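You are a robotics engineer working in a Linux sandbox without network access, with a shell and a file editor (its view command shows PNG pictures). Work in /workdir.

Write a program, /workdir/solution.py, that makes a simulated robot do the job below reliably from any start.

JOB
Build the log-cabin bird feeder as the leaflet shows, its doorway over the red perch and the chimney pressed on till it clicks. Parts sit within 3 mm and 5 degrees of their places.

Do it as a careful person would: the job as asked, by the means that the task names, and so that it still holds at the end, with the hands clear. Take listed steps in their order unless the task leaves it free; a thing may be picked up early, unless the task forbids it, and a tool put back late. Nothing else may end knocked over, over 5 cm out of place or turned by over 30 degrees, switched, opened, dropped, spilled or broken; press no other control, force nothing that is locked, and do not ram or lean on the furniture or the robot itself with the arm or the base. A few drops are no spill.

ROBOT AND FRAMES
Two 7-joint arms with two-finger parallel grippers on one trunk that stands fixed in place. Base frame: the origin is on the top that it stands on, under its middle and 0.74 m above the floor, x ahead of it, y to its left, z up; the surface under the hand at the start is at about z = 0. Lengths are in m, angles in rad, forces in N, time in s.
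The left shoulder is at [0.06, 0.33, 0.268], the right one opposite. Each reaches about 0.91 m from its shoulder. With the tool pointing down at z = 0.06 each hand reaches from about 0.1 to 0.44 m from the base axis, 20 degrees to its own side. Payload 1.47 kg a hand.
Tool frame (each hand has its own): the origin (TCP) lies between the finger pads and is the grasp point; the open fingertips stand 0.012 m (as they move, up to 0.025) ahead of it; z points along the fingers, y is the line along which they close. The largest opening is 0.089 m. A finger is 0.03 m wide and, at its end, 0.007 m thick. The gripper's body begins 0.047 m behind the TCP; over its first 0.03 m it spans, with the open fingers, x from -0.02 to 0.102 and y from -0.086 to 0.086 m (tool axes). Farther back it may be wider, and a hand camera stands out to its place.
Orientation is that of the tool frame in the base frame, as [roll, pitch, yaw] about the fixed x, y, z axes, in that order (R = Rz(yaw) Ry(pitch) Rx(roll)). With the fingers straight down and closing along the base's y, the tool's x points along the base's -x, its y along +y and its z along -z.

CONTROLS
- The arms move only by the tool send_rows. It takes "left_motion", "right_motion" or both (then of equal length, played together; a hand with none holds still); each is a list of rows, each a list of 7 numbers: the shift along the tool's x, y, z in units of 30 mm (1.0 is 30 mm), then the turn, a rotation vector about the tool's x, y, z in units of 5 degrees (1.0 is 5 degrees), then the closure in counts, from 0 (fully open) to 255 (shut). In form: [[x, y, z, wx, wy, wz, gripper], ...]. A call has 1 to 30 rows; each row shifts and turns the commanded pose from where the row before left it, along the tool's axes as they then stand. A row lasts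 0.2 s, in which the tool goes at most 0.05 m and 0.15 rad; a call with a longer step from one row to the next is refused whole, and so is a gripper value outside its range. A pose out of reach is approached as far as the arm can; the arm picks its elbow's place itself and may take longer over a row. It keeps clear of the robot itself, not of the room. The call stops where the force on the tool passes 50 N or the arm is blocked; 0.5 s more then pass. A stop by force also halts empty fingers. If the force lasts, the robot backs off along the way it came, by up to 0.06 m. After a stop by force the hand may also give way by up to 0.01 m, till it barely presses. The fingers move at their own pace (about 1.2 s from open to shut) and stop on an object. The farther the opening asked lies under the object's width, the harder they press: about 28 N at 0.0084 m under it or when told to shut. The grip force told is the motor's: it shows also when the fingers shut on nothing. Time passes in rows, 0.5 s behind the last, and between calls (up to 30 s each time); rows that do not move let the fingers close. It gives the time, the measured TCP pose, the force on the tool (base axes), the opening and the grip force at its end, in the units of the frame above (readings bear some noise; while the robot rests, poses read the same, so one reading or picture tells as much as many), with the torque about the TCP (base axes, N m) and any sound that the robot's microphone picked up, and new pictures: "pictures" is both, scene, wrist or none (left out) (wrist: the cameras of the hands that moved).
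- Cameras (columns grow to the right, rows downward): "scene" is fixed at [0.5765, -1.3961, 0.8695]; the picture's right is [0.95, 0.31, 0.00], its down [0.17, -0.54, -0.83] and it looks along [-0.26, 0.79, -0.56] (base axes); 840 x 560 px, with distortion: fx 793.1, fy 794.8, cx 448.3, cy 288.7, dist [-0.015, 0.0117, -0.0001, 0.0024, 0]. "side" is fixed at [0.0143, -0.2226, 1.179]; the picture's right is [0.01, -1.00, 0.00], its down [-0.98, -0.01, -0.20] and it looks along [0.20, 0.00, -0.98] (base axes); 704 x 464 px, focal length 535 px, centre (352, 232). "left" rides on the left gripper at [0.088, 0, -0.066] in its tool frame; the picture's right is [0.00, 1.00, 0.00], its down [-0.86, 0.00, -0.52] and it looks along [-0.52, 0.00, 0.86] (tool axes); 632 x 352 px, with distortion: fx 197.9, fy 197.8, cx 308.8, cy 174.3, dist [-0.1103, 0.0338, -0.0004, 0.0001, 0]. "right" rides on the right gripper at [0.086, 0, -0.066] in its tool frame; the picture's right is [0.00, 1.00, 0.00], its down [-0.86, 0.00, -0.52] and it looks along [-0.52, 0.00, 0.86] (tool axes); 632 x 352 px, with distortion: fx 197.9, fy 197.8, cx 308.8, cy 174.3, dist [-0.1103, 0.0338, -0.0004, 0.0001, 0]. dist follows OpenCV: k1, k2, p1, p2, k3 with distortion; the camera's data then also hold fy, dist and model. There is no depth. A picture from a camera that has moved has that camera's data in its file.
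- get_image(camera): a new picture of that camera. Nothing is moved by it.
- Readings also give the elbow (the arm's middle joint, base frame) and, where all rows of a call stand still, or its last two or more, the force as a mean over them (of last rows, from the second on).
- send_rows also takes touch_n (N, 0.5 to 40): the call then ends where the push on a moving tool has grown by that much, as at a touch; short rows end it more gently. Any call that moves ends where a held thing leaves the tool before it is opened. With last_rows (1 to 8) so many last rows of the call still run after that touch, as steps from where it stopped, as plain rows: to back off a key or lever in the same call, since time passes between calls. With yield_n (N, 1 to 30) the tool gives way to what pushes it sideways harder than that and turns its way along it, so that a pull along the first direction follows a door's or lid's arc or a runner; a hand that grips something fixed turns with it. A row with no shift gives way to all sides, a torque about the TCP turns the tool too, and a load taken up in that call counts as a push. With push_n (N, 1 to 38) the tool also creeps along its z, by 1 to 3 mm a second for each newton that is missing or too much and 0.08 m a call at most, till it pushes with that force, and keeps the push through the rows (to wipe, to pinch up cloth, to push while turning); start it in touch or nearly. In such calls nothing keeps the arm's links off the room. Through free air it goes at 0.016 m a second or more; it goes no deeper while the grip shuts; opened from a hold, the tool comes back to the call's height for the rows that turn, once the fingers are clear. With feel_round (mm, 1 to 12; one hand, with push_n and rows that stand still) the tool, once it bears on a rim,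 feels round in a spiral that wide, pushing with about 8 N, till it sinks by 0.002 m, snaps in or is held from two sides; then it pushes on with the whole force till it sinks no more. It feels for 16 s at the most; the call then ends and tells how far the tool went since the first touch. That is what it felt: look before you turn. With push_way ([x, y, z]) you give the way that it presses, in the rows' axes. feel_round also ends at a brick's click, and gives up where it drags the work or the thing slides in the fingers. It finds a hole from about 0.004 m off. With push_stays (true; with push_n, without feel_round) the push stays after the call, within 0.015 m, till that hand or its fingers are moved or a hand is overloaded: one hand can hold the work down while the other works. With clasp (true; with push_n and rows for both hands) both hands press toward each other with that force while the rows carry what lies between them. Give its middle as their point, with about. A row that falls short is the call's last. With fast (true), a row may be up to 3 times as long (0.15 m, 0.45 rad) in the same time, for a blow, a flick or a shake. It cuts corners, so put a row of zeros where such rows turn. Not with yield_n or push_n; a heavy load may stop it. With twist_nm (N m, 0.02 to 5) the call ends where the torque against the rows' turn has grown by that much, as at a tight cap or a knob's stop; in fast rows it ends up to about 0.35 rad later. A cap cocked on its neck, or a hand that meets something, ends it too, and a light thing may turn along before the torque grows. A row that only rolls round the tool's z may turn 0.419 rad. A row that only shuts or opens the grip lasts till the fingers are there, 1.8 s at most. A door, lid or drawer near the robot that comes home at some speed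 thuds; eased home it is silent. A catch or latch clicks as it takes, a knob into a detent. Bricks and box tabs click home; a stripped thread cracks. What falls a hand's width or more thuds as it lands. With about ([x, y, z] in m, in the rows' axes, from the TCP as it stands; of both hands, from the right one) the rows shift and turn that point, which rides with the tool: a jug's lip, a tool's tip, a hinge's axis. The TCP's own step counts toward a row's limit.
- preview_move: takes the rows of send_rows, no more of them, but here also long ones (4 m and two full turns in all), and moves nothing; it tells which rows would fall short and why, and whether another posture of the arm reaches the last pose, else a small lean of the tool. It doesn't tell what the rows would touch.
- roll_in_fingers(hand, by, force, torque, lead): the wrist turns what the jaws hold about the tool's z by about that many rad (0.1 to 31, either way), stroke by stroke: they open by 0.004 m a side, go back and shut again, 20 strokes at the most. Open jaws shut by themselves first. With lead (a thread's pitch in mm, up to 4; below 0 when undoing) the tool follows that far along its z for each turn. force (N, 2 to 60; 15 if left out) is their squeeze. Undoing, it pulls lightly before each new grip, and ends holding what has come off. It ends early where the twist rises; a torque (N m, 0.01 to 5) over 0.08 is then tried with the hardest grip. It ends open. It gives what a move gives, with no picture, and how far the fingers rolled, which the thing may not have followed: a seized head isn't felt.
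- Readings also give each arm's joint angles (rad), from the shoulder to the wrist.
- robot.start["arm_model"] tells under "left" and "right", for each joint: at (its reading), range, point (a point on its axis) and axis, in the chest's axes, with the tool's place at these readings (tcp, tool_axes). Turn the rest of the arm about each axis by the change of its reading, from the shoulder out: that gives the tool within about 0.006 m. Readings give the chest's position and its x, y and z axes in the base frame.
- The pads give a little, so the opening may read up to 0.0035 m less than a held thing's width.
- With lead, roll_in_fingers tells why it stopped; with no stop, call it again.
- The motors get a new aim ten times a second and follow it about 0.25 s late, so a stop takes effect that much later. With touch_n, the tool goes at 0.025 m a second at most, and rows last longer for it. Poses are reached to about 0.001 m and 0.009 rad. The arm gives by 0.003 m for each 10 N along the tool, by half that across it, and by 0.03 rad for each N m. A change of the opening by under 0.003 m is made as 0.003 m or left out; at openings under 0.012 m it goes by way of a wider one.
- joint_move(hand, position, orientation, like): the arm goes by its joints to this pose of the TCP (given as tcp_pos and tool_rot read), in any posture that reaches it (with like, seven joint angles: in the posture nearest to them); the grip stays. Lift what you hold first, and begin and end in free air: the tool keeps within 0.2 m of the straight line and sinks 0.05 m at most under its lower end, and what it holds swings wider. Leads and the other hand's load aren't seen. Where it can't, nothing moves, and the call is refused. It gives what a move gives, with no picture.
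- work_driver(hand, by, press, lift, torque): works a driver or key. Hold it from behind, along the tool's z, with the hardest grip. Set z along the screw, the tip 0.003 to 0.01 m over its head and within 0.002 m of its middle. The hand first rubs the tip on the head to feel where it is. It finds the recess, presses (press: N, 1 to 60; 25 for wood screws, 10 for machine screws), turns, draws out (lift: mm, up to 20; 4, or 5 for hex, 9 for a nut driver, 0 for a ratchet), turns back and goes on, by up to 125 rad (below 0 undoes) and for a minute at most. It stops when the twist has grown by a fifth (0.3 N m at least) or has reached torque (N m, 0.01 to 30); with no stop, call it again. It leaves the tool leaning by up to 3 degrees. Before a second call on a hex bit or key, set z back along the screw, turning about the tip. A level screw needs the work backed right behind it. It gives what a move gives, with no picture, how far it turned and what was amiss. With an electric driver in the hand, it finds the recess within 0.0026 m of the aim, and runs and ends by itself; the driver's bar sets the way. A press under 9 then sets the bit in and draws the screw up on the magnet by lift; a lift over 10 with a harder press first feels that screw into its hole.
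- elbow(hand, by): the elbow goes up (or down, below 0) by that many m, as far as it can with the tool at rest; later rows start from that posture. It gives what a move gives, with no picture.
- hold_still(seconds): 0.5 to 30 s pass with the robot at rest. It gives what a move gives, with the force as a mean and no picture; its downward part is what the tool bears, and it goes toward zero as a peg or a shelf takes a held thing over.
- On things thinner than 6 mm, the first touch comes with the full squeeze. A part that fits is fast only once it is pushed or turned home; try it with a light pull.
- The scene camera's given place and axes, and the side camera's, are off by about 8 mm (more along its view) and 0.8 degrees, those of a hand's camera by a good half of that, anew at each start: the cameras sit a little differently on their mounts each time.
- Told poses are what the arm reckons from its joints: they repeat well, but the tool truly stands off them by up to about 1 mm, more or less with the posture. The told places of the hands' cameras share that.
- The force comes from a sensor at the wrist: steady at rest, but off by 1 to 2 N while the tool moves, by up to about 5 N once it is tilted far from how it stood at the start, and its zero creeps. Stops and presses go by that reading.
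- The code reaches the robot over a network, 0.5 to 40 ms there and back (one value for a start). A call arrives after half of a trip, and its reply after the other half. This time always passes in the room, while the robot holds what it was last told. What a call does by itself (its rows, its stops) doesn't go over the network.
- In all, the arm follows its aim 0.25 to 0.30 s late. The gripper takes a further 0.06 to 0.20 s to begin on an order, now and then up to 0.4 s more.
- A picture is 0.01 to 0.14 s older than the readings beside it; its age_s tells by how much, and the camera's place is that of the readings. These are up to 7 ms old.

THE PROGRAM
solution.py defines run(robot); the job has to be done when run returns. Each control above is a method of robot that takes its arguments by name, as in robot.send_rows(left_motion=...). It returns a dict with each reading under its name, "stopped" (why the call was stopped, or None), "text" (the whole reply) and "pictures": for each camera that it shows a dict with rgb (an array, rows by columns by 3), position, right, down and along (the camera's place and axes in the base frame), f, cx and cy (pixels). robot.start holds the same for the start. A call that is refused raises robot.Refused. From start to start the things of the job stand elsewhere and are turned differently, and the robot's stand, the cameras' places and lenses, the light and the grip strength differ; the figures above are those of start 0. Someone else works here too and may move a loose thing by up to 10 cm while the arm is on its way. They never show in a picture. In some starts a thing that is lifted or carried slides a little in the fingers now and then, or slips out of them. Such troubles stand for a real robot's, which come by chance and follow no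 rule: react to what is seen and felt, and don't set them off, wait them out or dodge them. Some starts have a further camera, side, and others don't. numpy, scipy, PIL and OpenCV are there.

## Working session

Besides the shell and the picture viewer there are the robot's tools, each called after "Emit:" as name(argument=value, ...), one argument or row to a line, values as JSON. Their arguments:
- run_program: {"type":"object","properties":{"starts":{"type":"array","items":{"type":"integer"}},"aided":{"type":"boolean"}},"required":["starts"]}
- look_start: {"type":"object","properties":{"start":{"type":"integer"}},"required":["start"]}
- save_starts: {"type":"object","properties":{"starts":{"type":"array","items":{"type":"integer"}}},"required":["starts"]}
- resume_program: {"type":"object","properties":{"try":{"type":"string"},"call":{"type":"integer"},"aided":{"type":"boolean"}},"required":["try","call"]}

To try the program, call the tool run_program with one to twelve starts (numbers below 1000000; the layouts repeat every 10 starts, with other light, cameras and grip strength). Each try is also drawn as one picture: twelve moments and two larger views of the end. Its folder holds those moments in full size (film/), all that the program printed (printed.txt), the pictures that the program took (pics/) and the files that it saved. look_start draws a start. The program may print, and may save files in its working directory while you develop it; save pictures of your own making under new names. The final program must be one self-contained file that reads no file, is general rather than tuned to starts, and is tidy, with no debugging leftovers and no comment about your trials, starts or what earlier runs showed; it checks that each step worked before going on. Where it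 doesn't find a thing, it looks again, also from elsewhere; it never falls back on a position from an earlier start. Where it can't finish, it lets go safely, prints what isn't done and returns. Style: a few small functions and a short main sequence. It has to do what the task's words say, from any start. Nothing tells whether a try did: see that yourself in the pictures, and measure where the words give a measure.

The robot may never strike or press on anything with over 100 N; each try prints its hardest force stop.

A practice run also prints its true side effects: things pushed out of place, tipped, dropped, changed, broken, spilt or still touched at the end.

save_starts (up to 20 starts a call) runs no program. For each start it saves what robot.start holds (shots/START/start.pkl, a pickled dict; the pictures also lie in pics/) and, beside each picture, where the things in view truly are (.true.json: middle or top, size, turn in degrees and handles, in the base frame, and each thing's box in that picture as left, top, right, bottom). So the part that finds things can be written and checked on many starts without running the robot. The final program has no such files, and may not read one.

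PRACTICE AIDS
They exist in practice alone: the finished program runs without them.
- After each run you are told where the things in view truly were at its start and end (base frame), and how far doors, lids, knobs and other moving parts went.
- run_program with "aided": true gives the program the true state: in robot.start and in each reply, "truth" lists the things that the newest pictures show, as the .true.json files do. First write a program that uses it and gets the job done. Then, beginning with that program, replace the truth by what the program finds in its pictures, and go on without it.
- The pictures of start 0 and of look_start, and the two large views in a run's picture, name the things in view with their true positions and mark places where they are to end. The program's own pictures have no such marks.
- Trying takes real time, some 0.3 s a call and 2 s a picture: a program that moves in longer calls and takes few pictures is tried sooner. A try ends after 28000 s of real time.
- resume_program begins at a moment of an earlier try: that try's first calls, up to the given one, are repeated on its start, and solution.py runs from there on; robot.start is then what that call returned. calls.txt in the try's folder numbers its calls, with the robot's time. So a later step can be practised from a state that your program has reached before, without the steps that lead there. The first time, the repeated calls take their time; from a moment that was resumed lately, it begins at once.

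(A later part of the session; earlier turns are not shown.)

View /workdir/v/a.png

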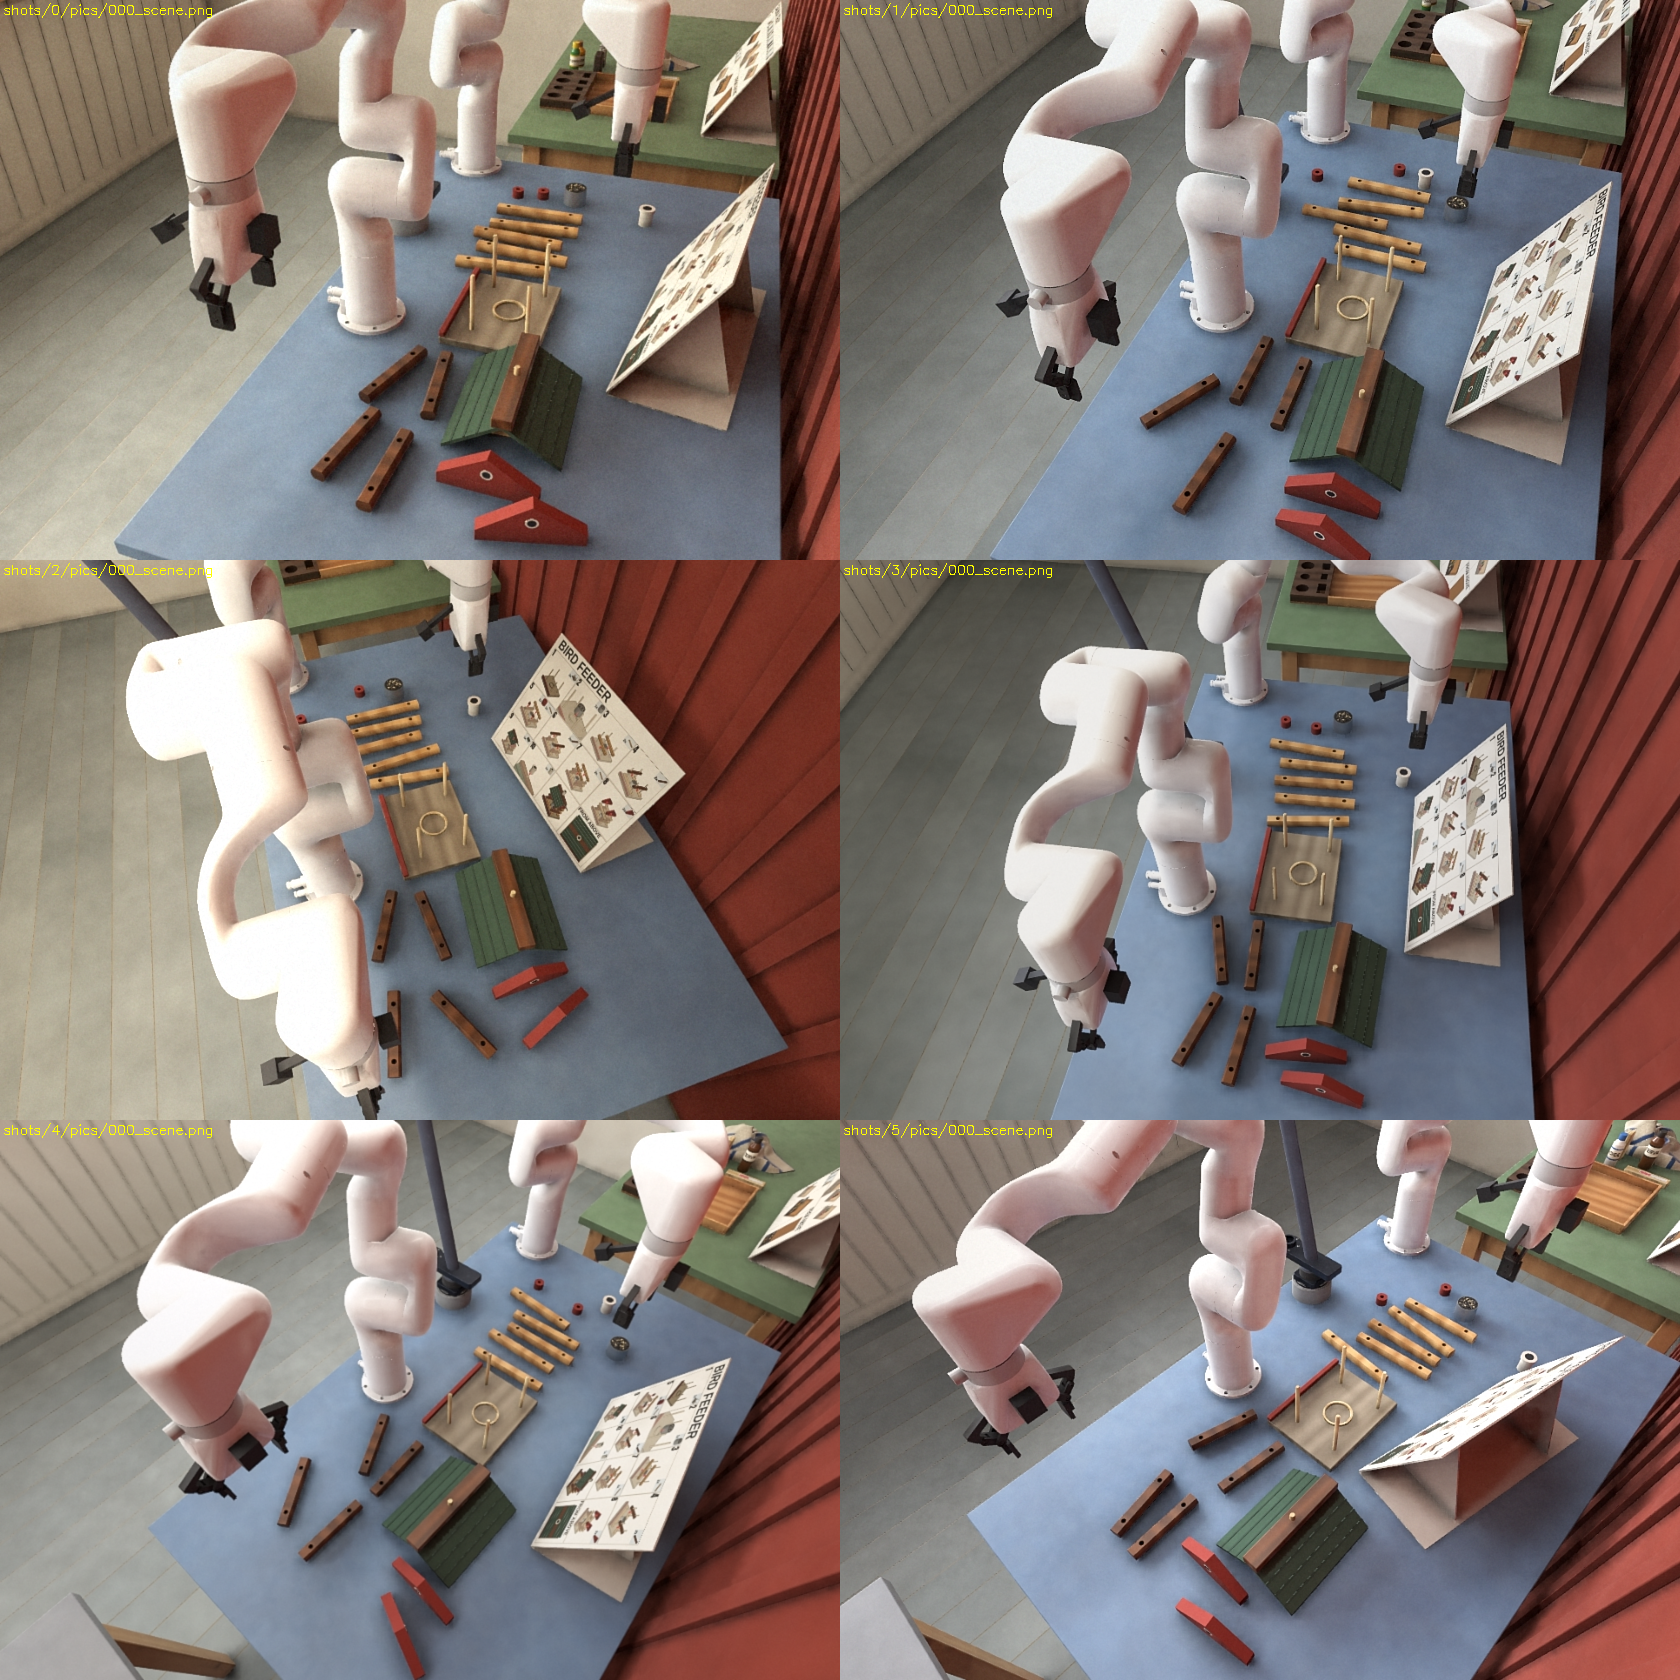

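View /workdir/v/b.png

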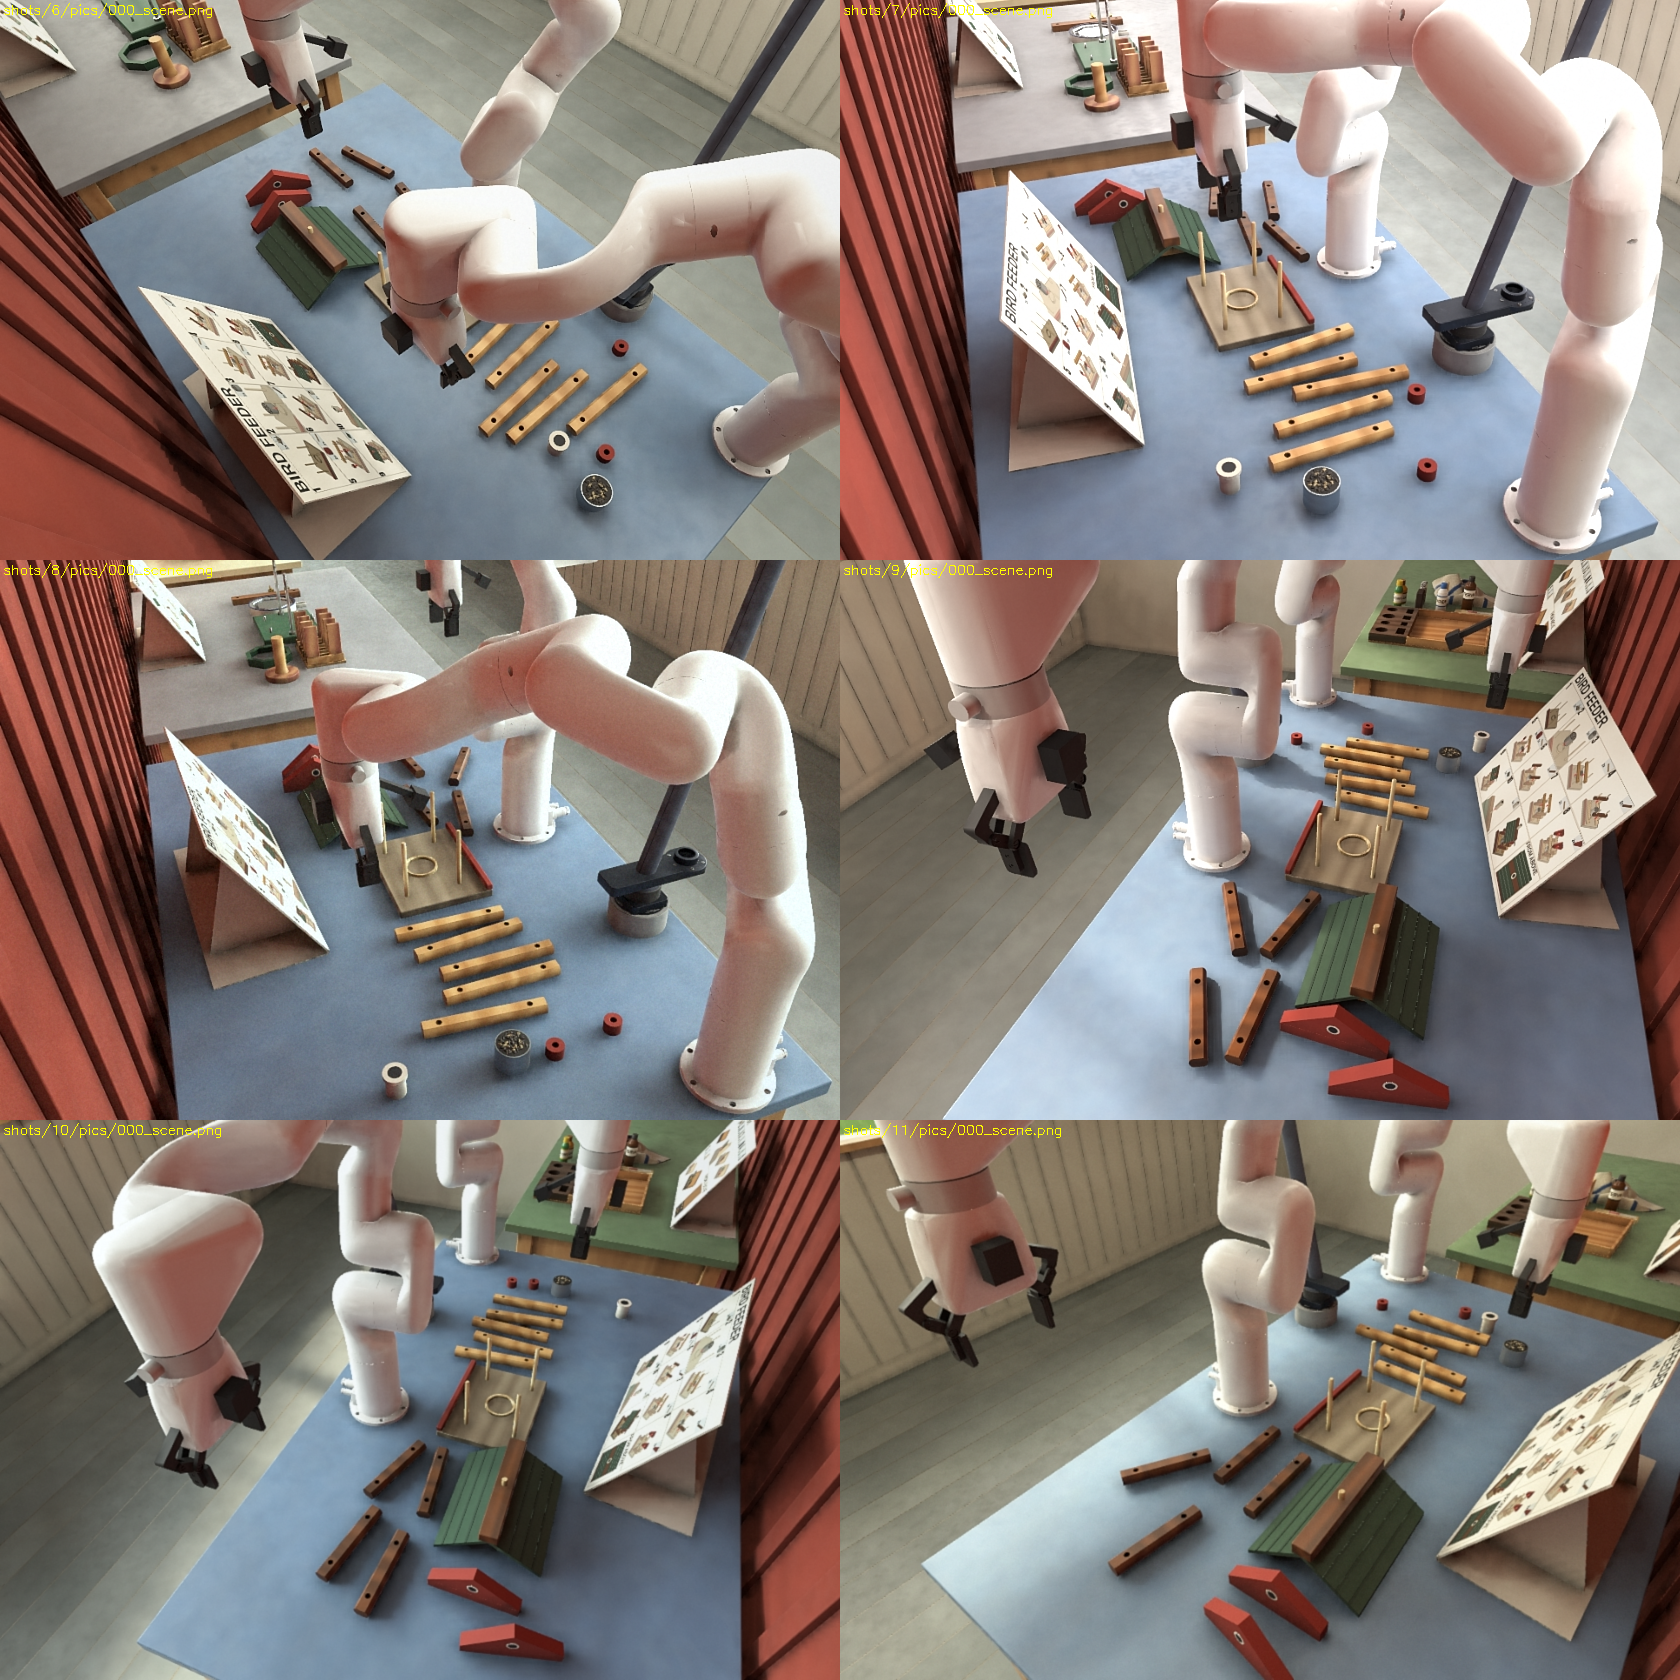

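View /workdir/v/c.png

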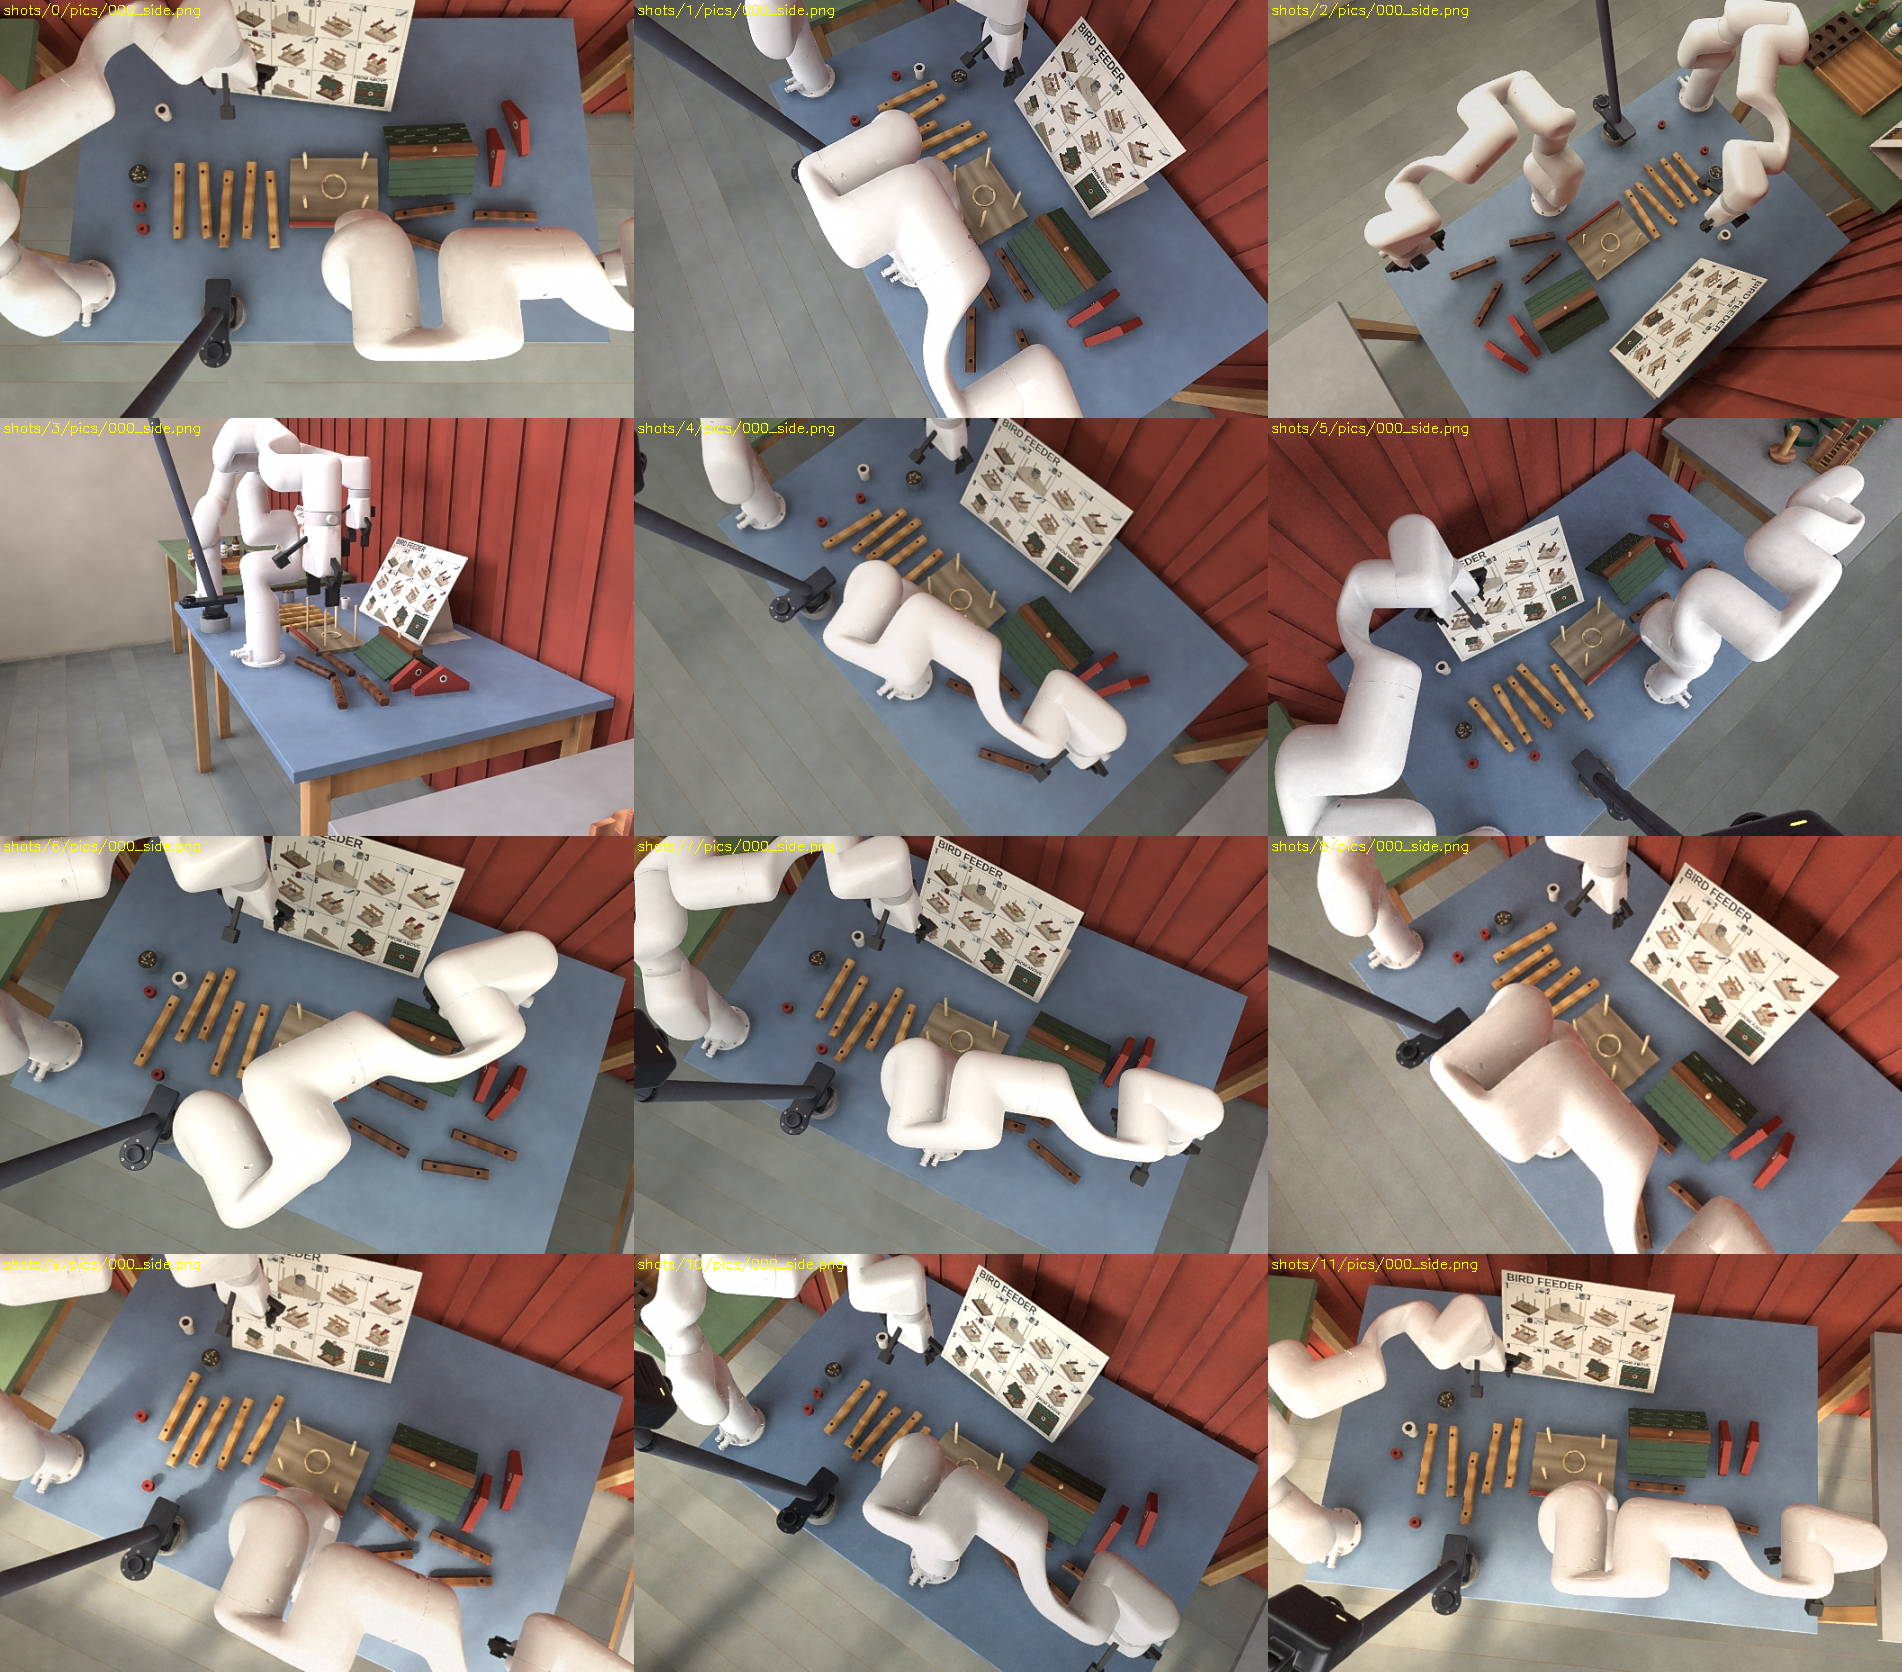

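```bash
cd /workdir; cat > dev/lay.py <<'E'
import json,glob,pickle,sys
for s in range(20):
    th={}
    for f in glob.glob(f'shots/{s}/pics/*.true.json'):
        for t in json.load(open(f))['things']:
            th[(t['name'],tuple(t['centre']))]=t
    d=pickle.load(open(f'shots/{s}/start.pkl','rb'))
    if s<10 or s in (10,11):
      print(s,'L',d['left_tcp_pos'],d['left_tool_rot'][2],'R',d['right_tcp_pos'],d['right_tool_rot'][2], list(d['pictures']))
      print('   ','; '.join(f"{k[0].split()[-1][:4] if 'log' not in k[0] else k[0][:1].upper()} {int(k[1][0]*1000)},{int(k[1][1]*1000)},{int(t['yaw'])}" for k,t in sorted(th.items())))
    print(s, set((t['name'],tuple(t['size'])) for t in th.values()) if s in (0,5,13) else len(th))
E
python3 dev/lay.py
```

```text
0 L [0.4597, -0.0531, 0.2535] 3.141 R [0.0793, -0.7303, 0.3133] -3.142 ['scene', 'right', 'left', 'side']
    bloc 199,208,-84; bloc 256,221,-97; chim 497,172,-170; gabl 383,-661,-90; gabl 460,-722,-75; roof 379,-496,-88; L 250,-108,5; L 251,7,-2; L 270,124,2; L 273,-49,-2; L 273,59,6; cup 331,218,-71; S 159,-650,-101; S 166,-480,-108; S 234,-679,-92; S 244,-483,-83
0 {('short log', (0.15, 0.024, 0.02)), ('feeder chimney', (0.034, 0.034, 0.04)), ('feeder roof', (0.21, 0.184, 0.095)), ('long log', (0.19, 0.024, 0.02)), ('seed cup', (0.05, 0.05, 0.04)), ('feeder gable', (0.02, 0.15, 0.07)), ('door block', (0.028, 0.028, 0.02))}
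1 L [0.4602, -0.0465, 0.221] -3.142 R [0.0679, -0.7304, 0.3046] 3.14 ['scene', 'right', 'left', 'side']
    bloc 104,132,-87; bloc 281,214,-106; chim 348,184,-170; gabl 386,-651,-88; gabl 392,-721,-99; roof 387,-499,-87; L 209,6,1; L 276,63,7; L 277,131,-1; L 294,-41,-2; L 315,-96,0; cup 436,99,-102; S 83,-563,-122; S 175,-457,-91; S 181,-676,-99; S 260,-482,-90
1 16
2 L [0.4623, -0.019, 0.2493] -3.142 R [0.0683, -0.7304, 0.2579] 3.141 ['scene', 'right', 'left', 'side']
    bloc 73,153,-59; bloc 241,210,-88; chim 510,52,-156; gabl 377,-653,-88; gabl 396,-732,-69; roof 393,-503,-96; L 259,9,1; L 272,63,-2; L 282,115,0; L 288,-53,4; L 290,-112,-6; cup 329,175,-103; S 104,-665,-104; S 141,-458,-116; S 229,-689,-63; S 233,-487,-86
2 16
3 L [0.5099, -0.0322, 0.2668] 3.141 R [0.0686, -0.7302, 0.2922] 3.142 ['scene', 'right', 'left', 'side']
    bloc 192,214,-71; bloc 274,201,-81; chim 505,51,-166; gabl 365,-654,-86; gabl 402,-712,-98; roof 400,-509,-94; L 261,124,-5; L 292,13,3; L 295,-107,8; L 296,68,0; L 302,-44,2; cup 341,222,-82; S 155,-634,-108; S 162,-464,-74; S 234,-465,-87; S 239,-654,-95
3 16
4 L [0.4621, -0.0225, 0.2798] 3.14 R [0.1862, -0.7101, 0.3062] 3.14 ['scene', 'right', 'left', 'side']
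    bloc 161,186,-129; bloc 295,174,-78; chim 353,229,-152; gabl 445,-644,-96; gabl 467,-725,-114; roof 394,-500,-93; L 213,109,-6; L 258,-47,-1; L 266,-114,2; L 269,54,2; L 282,5,0; cup 447,109,-117; S 108,-665,-59; S 159,-477,-64; S 228,-673,-93; S 239,-488,-89
4 16
5 L [0.4628, -0.0039, 0.3504] 3.141 R [0.081, -0.7303, 0.2502] -3.142 ['scene', 'right', 'left', 'side']
    bloc 157,87,-65; bloc 253,224,-104; chim 524,131,158; gabl 359,-659,-90; gabl 434,-726,-82; roof 415,-517,-89; L 224,-106,-6; L 282,5,0; L 289,-45,3; L 290,62,-7; L 303,124,0; cup 333,187,-89; S 153,-446,-105; S 164,-663,-80; S 230,-666,-89; S 260,-468,-96
5 {('short log', (0.15, 0.024, 0.02)), ('feeder chimney', (0.034, 0.034, 0.04)), ('feeder roof', (0.21, 0.184, 0.095)), ('long log', (0.19, 0.024, 0.02)), ('seed cup', (0.05, 0.05, 0.04)), ('feeder gable', (0.02, 0.15, 0.07)), ('door block', (0.028, 0.028, 0.02))}
6 L [0.4588, -0.0565, 0.2593] 3.138 R [0.3748, -0.498, 0.3511] -3.142 ['scene', 'right', 'left', 'side']
    bloc 93,69,-117; bloc 272,182,-96; chim 326,120,170; gabl 377,-715,-103; gabl 405,-653,-85; roof 410,-498,-90; L 190,120,-2; L 240,-46,5; L 256,-108,6; L 282,60,0; L 309,15,3; cup 340,213,-76; S 160,-472,-96; S 162,-661,-76; S 241,-704,-88; S 274,-473,-92
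6 16
7 L [0.3853, -0.0685, 0.3441] -3.142 R [0.1854, -0.71, 0.3486] 3.138 ['scene', 'right', 'left', 'side']
    bloc 122,65,-87; bloc 182,209,-63; chim 448,134,-176; gabl 441,-658,-95; gabl 463,-710,-91; roof 387,-516,-92; L 206,6,-4; L 245,-107,8; L 260,61,2; L 272,-43,1; L 289,121,2; cup 338,200,-76; S 125,-606,-104; S 154,-435,-80; S 215,-488,-97; S 236,-666,-108
7 16
8 L [0.46, -0.0519, 0.2204] -3.141 R [0.0812, -0.7296, 0.2999] 3.138 ['scene', 'right', 'left', 'side']
    bloc 164,200,-110; bloc 263,211,-82; chim 493,190,171; gabl 410,-719,-79; gabl 418,-656,-95; roof 376,-516,-88; L 268,15,-1; L 280,63,-1; L 292,-47,3; L 308,-97,-2; L 333,120,-6; cup 325,202,-92; S 96,-603,-122; S 162,-416,-103; S 200,-677,-84; S 238,-479,-84
8 16
9 L [0.5002, -0.0185, 0.247] -3.14 R [0.0678, -0.7307, 0.351] -3.142 ['scene', 'right', 'left', 'side']
    bloc 86,93,-114; bloc 237,191,-85; chim 501,192,167; gabl 367,-653,-91; gabl 451,-708,-80; roof 391,-513,-89; L 249,67,-1; L 272,16,-1; L 290,-43,3; L 298,115,1; L 327,-104,-3; cup 440,90,-83; S 156,-488,-62; S 176,-678,-66; S 251,-472,-105; S 252,-654,-92
9 16
10 L [0.3898, -0.0371, 0.2942] -3.141 R [0.0791, -0.7298, 0.3109] 3.141 ['scene', 'right', 'left', 'side']
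    bloc 199,208,-84; bloc 256,221,-97; chim 497,172,-170; gabl 383,-661,-90; gabl 460,-722,-75; roof 379,-496,-88; L 250,-108,5; L 251,7,-2; L 270,124,2; L 273,-49,-2; L 273,59,6; cup 331,218,-71; S 159,-650,-101; S 166,-480,-108; S 234,-679,-92; S 244,-483,-83
10 16
11 L [0.4611, -0.0404, 0.2211] 3.142 R [0.0683, -0.7301, 0.3507] 3.142 ['scene', 'right', 'left', 'side']
    bloc 104,132,-87; bloc 281,214,-106; chim 348,184,-170; gabl 386,-651,-88; gabl 392,-721,-99; roof 387,-500,-87; L 209,6,1; L 276,63,7; L 277,131,-1; L 294,-41,-2; L 315,-96,0; cup 436,98,-102; S 83,-563,-122; S 175,-457,-91; S 181,-676,-99; S 259,-482,-90
11 16
12 16
13 {('short log', (0.15, 0.024, 0.02)), ('feeder chimney', (0.034, 0.034, 0.04)), ('feeder roof', (0.21, 0.184, 0.095)), ('long log', (0.19, 0.024, 0.02)), ('seed cup', (0.05, 0.05, 0.04)), ('feeder gable', (0.02, 0.15, 0.07)), ('door block', (0.028, 0.028, 0.02))}
14 16
15 16
16 16
17 16
18 16
19 16
```

Emit:
look_start(
  start=2,
)

```text
time: 0.0
left_tcp_pos: [0.4623, -0.019, 0.2493]
left_tool_rot: [3.142, 0.0, -3.142]
left_wrist_force: [0.0, 0.0, 0.0]
left_torque: [0.0, 0.0, 0.0]
left_finger_gap: 0.0888
left_grasp_force: 0.1
left_joint angles: [0.572, 0.199, 0.155, 1.737, -0.033, 1.208, -2.403]
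left_elbow: [0.1469, 0.2637, 0.5451]
right_tcp_pos: [0.0683, -0.7304, 0.2579]
right_tool_rot: [-3.141, 0.0, 3.141]
right_wrist_force: [0.0, 0.0, 0.0]
right_torque: [0.0, 0.0, 0.0]
right_finger_gap: 0.0888
right_grasp_force: 0.0
right_joint angles: [-1.536, -0.25, -0.014, 2.215, -0.003, 1.175, 1.593]
right_elbow: [0.0579, -0.3089, 0.5651]
chest position: [0.0001, -0.0001, 0.2681]
chest axes: [[1.0, 0.0, 0.0], [0.0, 1.0, 0.0], [0.0, 0.0, 1.0]]
pictures: runs/002_start2/pics/000_scene.png, runs/002_start2/pics/000_right.png, runs/002_start2/pics/000_left.png, runs/002_start2/pics/000_side.png
```

```bash
cd /workdir; cat > dev/cam.py <<'E'
import json, numpy as np, cv2
def load(path):
    c=json.load(open(path.replace('.png','.json')))
    for k in ('position','right','down','along'): c[k]=np.array(c[k],float)
    c['rgb']=cv2.imread(path)[:,:,::-1].copy()
    return c
def KD(c):
    return np.array([[c['f'],0,c['cx']],[0,c.get('fy',c['f']),c['cy']],[0,0,1.]]), np.array(c.get('dist',[0]*5),float)
def ray(c,uv):
    K,D=KD(c)
    n=cv2.undistortPointsIter(np.array(uv,float).reshape(-1,1,2),K,D,None,None,(3,30,1e-9)).reshape(-1,2)
    return n[:,:1]*c['right']+n[:,1:]*c['down']+c['along']
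def onz(c,uv,z=0):
    r=ray(c,uv); return c['position']+r*((z-c['position'][2])/r[:,2:])
def proj(c,P):
    K,D=KD(c); R=np.array([c['right'],c['down'],c['along']])
    q=(np.array(P,float).reshape(-1,3)-c['position'])@R.T
    return cv2.projectPoints(q,np.zeros(3),np.zeros(3),K,D)[0].reshape(-1,2)
def tri(obs):
    A=np.zeros((3,3));b=np.zeros(3)
    for c,uv in obs:
        r=ray(c,uv)[0]; r/=np.linalg.norm(r); M=np.eye(3)-np.outer(r,r); A+=M; b+=M@c['position']
    return np.linalg.solve(A,b)
E
cd dev; python3 -c "
from cam import *
s=load('../shots/2/pics/000_scene.png'); d=load('../shots/2/pics/000_side.png')
for a,b in [((492,178),(1702-1268,259)),((581,312),(1610-1268,351)),((562,74),(1767-1268,279)),((685,213),(1650-1268,398))]:
    print(tri([(s,a),(d,np.array(b)/0.9)]))
print(onz(s,[(381,236),(452,219),(481,302),(404,318)],0.015))
s=load('../shots/0/pics/000_scene.png')
print(onz(s,[(607,390),(727,430),(115,543),(779,200)],0.0))
"
```

```text
[ 0.51589764 -0.05546402  0.01267025]
[ 0.55936547 -0.47078269  0.02329731]
[ 0.65999916 -0.0393464   0.26785715]
[ 0.68975589 -0.46888277  0.29691611]
[[ 0.21572261 -0.15074928  0.015     ]
 [ 0.38743374 -0.15552561  0.015     ]
 [ 0.37629053 -0.38608065  0.015     ]
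 [ 0.20907336 -0.37143554  0.015     ]]
[[ 5.18771815e-01 -3.81555733e-01  1.11022302e-16]
 [ 7.09058364e-01 -4.16652592e-01  0.00000000e+00]
 [-5.59206138e-02 -8.90209902e-01  0.00000000e+00]
 [ 7.98028525e-01  4.05230041e-01  0.00000000e+00]]
```

View /workdir/runs/002_start2/pics/000_scene.png

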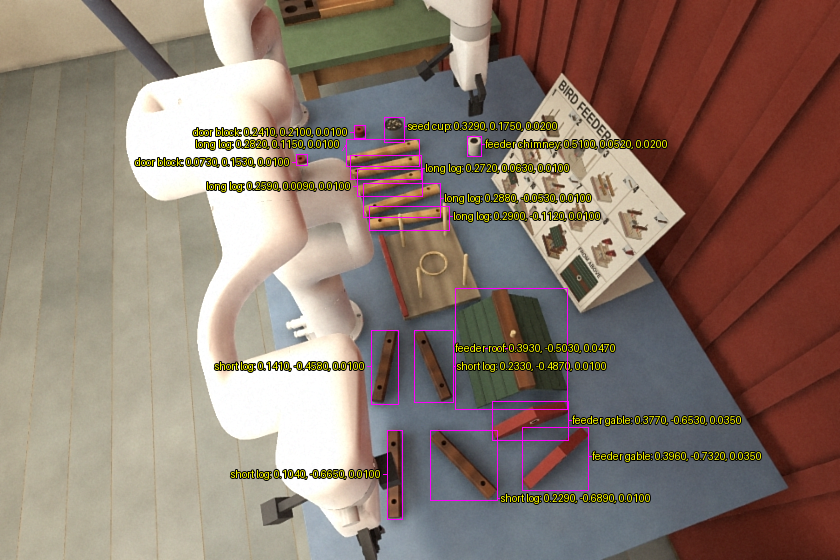

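```bash
cd /workdir; cat > dev/xlib.py <<'E'
import numpy as np, cv2, pickle
from scipy.spatial.transform import Rotation as Rot
CAM_P=np.array([0.087,0,-0.066]); CAM_A=np.array([-0.5177,0,0.8556])
def down(yaw=0.0, tilt=0.0):
    """yaw 0: camera on the robot's side, looking ahead. tilt>0: tool points ahead"""
    return Rot.from_euler('z',yaw)*Rot.from_euler('y',-tilt)*Rot.from_euler('y',np.pi)
class X:
    def __init__(s,robot):
        s.r=robot; s.last=robot.start; s.g={'left':0,'right':0}; s.n=0
    def pose(s,h):
        return np.array(s.last[h+'_tcp_pos']), Rot.from_euler('xyz',s.last[h+'_tool_rot'])
    def rows(s,h,wps,step=0.04,turn=0.12):
        p,R=s.pose(h); rows=[]
        for q,Q in wps:
            q=np.array(q,float); Q=R if Q is None else Q
            rv=(R.inv()*Q).as_rotvec()
            n=int(max(1,np.ceil(np.linalg.norm(q-p)/step),np.ceil(np.linalg.norm(rv)/turn)))
            d=(q-p)/n
            for i in range(n):
                rows.append([*(R.inv().apply(d)/0.03),*(rv/n/np.radians(5)),s.g[h]])
                R=R*Rot.from_rotvec(rv/n)
            p=q
        return [[float(v) for v in r] for r in rows]
    def go(s,h,*wps,step=0.04,turn=0.12,**kw):
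        rows=s.rows(h,wps,step,turn)
        for i in range(0,len(rows),30):
            s.last=s.r.send_rows(**{h+'_motion':rows[i:i+30]},**kw)
            if s.last['stopped']: print('STOP',s.last['stopped']); break
        p,R=s.pose(h)
        print(h,'at',p.round(4),'err',((p-np.array(wps[-1][0]))*1000).round(1),'F',s.last[h+'_wrist_force'],'q',s.last[h+'_joint angles'])
        return s.last
    def grip(s,h,g):
        s.g[h]=g
        s.last=s.r.send_rows(**{h+'_motion':[[0,0,0,0,0,0,g]]})
        print(h,'gap',s.last[h+'_finger_gap'],s.last[h+'_grasp_force'])
    def shot(s,cam):
        r=s.r.get_image(camera=cam); return r['pictures'][cam]
    def camto(s,h,target,dist,R,**kw):
        c=np.array(target)-dist*R.apply(CAM_A)
        return s.go(h,(c-R.apply(CAM_P),R),**kw)
E
cat > dev/e1.py <<'E'
def run(robot):
    x=X(robot)
    r=robot.get_image(camera='left'); print(r.keys(), r['text'])
    x.go('left',([0.35,0.0,0.3],down()))
    print(x.last['text'])
    R=down(0.08,np.radians(31))
    for y in (-0.13,-0.26):
      for t in (0.8,0.5,0.25):
        tgt=np.array([0.52+0.145*t+(-0.055-y)*0.09,y,0.01+0.265*t])
        x.camto('left',tgt,0.17,R); x.shot('left')
    x.go('left',([0.35,0.05,0.3],down()))
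    x.go('right',([0.3,-0.6,0.3],down()),([0.35,-0.4,0.3],down()))
    for y in (-0.39,):
      for t in (0.8,0.5,0.25):
        tgt=np.array([0.52+0.145*t+(-0.055-y)*0.09,y,0.01+0.265*t])
        x.camto('right',tgt,0.17,R); x.shot('right')
    x.go('right',([0.35,-0.4,0.3],down()),([0.3,-0.6,0.3],down()))
    x.go('left',([0.3,-0.26,0.25],down())); x.shot('left')
    x.go('left',([0.3,-0.26,0.17],down())); x.shot('left')
    x.go('left',([0.3,-0.1,0.2],down(-1.57))); x.shot('left')
E
cat dev/xlib.py dev/e1.py > solution.py
```

```text
(no output)
```

Emit:
run_program(
  starts=[2],
  aided=true,
)

```text
start 2: the program ran to its end; ended at 31 s after 29 calls; force stops 0; side effects: none; picture: runs/003_start2/film.png
truly, at the start (base frame, m): long log middle [0.29, -0.112, 0.01], turned -6.0 degrees; long log middle [0.288, -0.053, 0.01], turned 4.0 degrees; long log middle [0.259, 0.009, 0.01], turned 1.0 degrees; long log middle [0.272, 0.063, 0.01], turned -2.0 degrees; long log middle [0.282, 0.115, 0.01], turned 0.0 degrees; short log middle [0.141, -0.458, 0.01], turned -116.0 degrees; short log middle [0.233, -0.487, 0.01], turned -86.0 degrees; short log middle [0.104, -0.665, 0.01], turned -104.0 degrees; short log middle [0.229, -0.689, 0.01], turned -63.0 degrees; door block middle [0.073, 0.153, 0.01], turned -59.0 degrees; feeder gable middle [0.377, -0.653, 0.035], turned -88.0 degrees; door block middle [0.241, 0.21, 0.01], turned -88.0 degrees; feeder gable middle [0.396, -0.732, 0.035], turned -69.0 degrees; seed cup middle [0.329, 0.175, 0.02], turned -103.0 degrees; feeder roof middle [0.393, -0.503, 0.047], turned -96.0 degrees; feeder chimney middle [0.51, 0.052, 0.02], turned -156.0 degrees
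truly, at the end (base frame, m): long log middle [0.29, -0.112, 0.01], turned -6.0 degrees; long log middle [0.288, -0.053, 0.01], turned 4.0 degrees; long log middle [0.259, 0.009, 0.01], turned 1.0 degrees; long log middle [0.272, 0.063, 0.01], turned -2.0 degrees; long log middle [0.282, 0.115, 0.01], turned 0.0 degrees; short log middle [0.141, -0.458, 0.01], turned -116.0 degrees; short log middle [0.233, -0.487, 0.01], turned -86.0 degrees; short log middle [0.104, -0.665, 0.01], turned -104.0 degrees; short log middle [0.229, -0.689, 0.01], turned -63.0 degrees; door block middle [0.073, 0.153, 0.01], turned -59.0 degrees; feeder gable middle [0.377, -0.653, 0.035], turned -88.0 degrees; door block middle [0.241, 0.21, 0.01], turned -88.0 degrees; feeder gable middle [0.396, -0.732, 0.035], turned -69.0 degrees; seed cup middle [0.329, 0.175, 0.02], turned -103.0 degrees; feeder roof middle [0.393, -0.503, 0.047], turned -96.0 degrees; feeder chimney middle [0.51, 0.052, 0.02], turned -156.0 degrees
t_joint angles: [0.618, -0.141, 0.218, 1.984, 0.03, 1.293, -2.316]
left_elbow: [0.0609, 0.3151, 0.5649]
right_tcp_pos: [0.0683, -0.7304, 0.2578]
right_tool_rot: [-3.141, 0.0, 3.141]
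right_wrist_force: [0.0, 0.1, 0.1]
right_torque: [-0.01, 0.0, 0.01]
right_finger_gap: 0.0888
right_grasp_force: 0.0
right_joint angles: [-1.536, -0.25, -0.014, 2.215, -0.003, 1.175, 1.593]
right_elbow: [0.0579, -0.3089, 0.5651]
left joints allow a turn about the tool's z of: [0.698, -5.411]
chest position: [0.0001, -0.0001, 0.2681]
chest axes: [[1.0, 0.0, 0.0], [0.0, 1.0, 0.0], [0.0, 0.0, 1.0]]
left at [ 0.6017 -0.1335  0.2888] err [ 0.6 -0.2 -0.8] F [0.1, 0.2, -0.1] q [0.726, 0.597, 0.152, 1.194, -0.583, 1.077, -2.016]
left at [ 0.5579 -0.1335  0.2114] err [ 0.3 -0.2  1.3] F [-0.7, 0.1, 0.1] q [0.756, 0.522, 0.138, 1.517, -0.672, 0.881, -1.82]
left at [ 0.5204 -0.1331  0.1429] err [-0.9  0.2 -0.9] F [-0.4, 0.5, -0.1] q [0.833, 0.527, 0.073, 1.688, -0.735, 0.749, -1.665]
left at [ 0.5892 -0.2287  0.2518] err [-23.6  34.6 -37.8] F [-0.4, 0.2, -0.2] q [0.927, 1.138, 0.099, 0.361, -0.557, 1.375, -2.066]
left at [ 0.5775 -0.245   0.2302] err [ 8.2 18.3 20.1] F [-0.3, 0.5, 0.1] q [0.96, 1.148, 0.051, 0.405, -0.525, 1.33, -2.025]
left at [ 0.533  -0.2628  0.1432] err [-0.   0.5 -0.6] F [-0.2, 0.0, -0.4] q [0.995, 0.988, 0.052, 0.918, -0.609, 1.054, -1.785]
left at [0.3517 0.0507 0.3008] err [1.7 0.7 0.8] F [-0.1, 0.5, -0.2] q [0.593, -0.262, 0.147, 2.1, 0.044, 1.295, -2.416]
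right at [ 0.349  -0.4     0.2995] err [-1.   0.  -0.5] F [-0.4, -0.1, -0.2] q [-1.075, -0.799, 0.585, 2.368, 0.407, 1.489, 2.463]
right at [ 0.6248 -0.394   0.2896] err [ 0.3 -0.7  0. ] F [0.1, -0.2, -0.1] q [-1.314, -0.087, 1.155, 2.103, 0.358, 0.572, 2.672]
right at [ 0.5814 -0.393   0.2105] err [0.4 0.3 0.4] F [0.4, 0.1, -0.3] q [-1.189, -0.126, 1.07, 2.367, 0.613, 0.347, 2.44]
right at [ 0.5452 -0.393   0.1437] err [ 0.5  0.3 -0.1] F [-0.3, -0.2, -0.4] q [-1.107, -0.026, 1.044, 2.524, 0.778, 0.131, 2.255]
right at [ 0.2996 -0.5995  0.2991] err [-0.4  0.5 -0.9] F [-0.2, 0.1, -0.2] q [-1.319, -0.442, 0.389, 2.227, 0.171, 1.328, 2.14]
left at [ 0.2982 -0.2601  0.2494] err [-1.8 -0.1 -0.6] F [-0.1, 0.1, 0.3] q [0.988, 0.627, 0.323, 1.133, -0.192, 1.414, -1.861]
left at [ 0.2984 -0.2594  0.2452] err [-1.6  0.6 75.2] F [-0.1, 0.3, -0.1] q [0.983, 0.621, 0.325, 1.154, -0.19, 1.396, -1.862]
left at [ 0.3001 -0.0996  0.2015] err [0.1 0.4 1.5] F [-0.4, 0.6, -0.6] q [-0.225, 0.812, 1.621, 1.943, -0.838, 1.351, -3.063]
```

```bash
cd /workdir; ls runs/003_start2 runs/003_start2/pics; head -c 1500 runs/003_start2/printed.txt; cat runs/003_start2/calls.txt | cut -c1-250 | tail -8
```

```text
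runs/003_start2:
calls.txt
film
film.png
pics
printed.txt
solution.py

runs/003_start2/pics:
000_left.json
000_left.png
000_right.json
000_right.png
000_scene.json
000_scene.png
000_side.json
000_side.png
001_left.json
001_left.png
004_left.json
004_left.png
007_left.json
007_left.png
009_left.json
009_left.png
011_left.json
011_left.png
013_left.json
013_left.png
016_left.json
016_left.png
021_right.json
021_right.png
023_right.json
023_right.png
025_right.json
025_right.png
029_left.json
029_left.png
031_left.json
031_left.png
034_left.json
034_left.png
dict_keys(['stopped', 'text', 'taken', 'truth', 'pictures']) taken
left at [ 3.492e-01 -3.000e-04  2.999e-01] err [-0.8 -0.3 -0.1] F [-0.1, 0.3, 0.0] q [0.618, -0.141, 0.218, 1.984, 0.03, 1.293, -2.316]
time: 1.6
left_tcp_pos: [0.3492, -0.0003, 0.2999]
left_tool_rot: [3.142, 0.002, -3.142]
left_wrist_force: [-0.1, 0.3, 0.0]
left_torque: [-0.05, -0.02, 0.0]
left_finger_gap: 0.0888
left_grasp_force: 0.1
left_joint angles: [0.618, -0.141, 0.218, 1.984, 0.03, 1.293, -2.316]
left_elbow: [0.0609, 0.3151, 0.5649]
right_tcp_pos: [0.0683, -0.7304, 0.2578]
right_tool_rot: [-3.141, 0.0, 3.141]
right_wrist_force: [0.0, 0.1, 0.1]
right_torque: [-0.01, 0.0, 0.01]
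right_finger_gap: 0.0888
right_grasp_force: 0.0
right_joint angles: [-1.536, -0.25, -0.014, 2.215, -0.003, 1.175, 1.593]
right_elbow: [0.0579, -0.3089, 0.5651]
left joints allow a turn about the tool's z of: [0.698, -5.411]
chest position: [0.0001, -0.0001, 0.2681]
chest axes: [[1.0, 0.0, 0.0], [0.0, 1.0, 0.0], [0.0, 0.0, 1.0]]
left at [ 0.6017 -0.1335  0.2888] err [ 0.6 -0.2 -0.8] F [0.1, 0.2, -0.1] q [0.726, 0.597, 0.152, 1.194, -0.583, 1.077, -2.016]
left at [ 0.5579 -0.1335  0.2114] err [ 0.3 -0.2  1.3] F [-0.7, 0.1, 0.1] q [0.756, 0.522, 0.138, 1.517, -0.672, 0.881, -1.82]
left at [ 0.5204 -0.1331  0.1429] err [-0.9  0.2 -0.9] F [-0.4, 0.5, -0.1] q [0.833, 0.527, 0.073, 1.688, -0.735, 0.749, -1.665]
left at [ 0.5892 -0.2287  0.2518] err [-23.6  34.6 -37.8] F [-0.4, 0.2, -0.2] q [0.927, 1.138, 0.099, 0.361, -0.557, 1.375, -2.022 20.6 s get_image
23 24.6 s send_rows
24 26.7 s send_rows
25 26.8 s get_image
26 27.5 s send_rows
27 27.6 s get_image
28 30.9 s send_rows
29 31.0 s get_image
```

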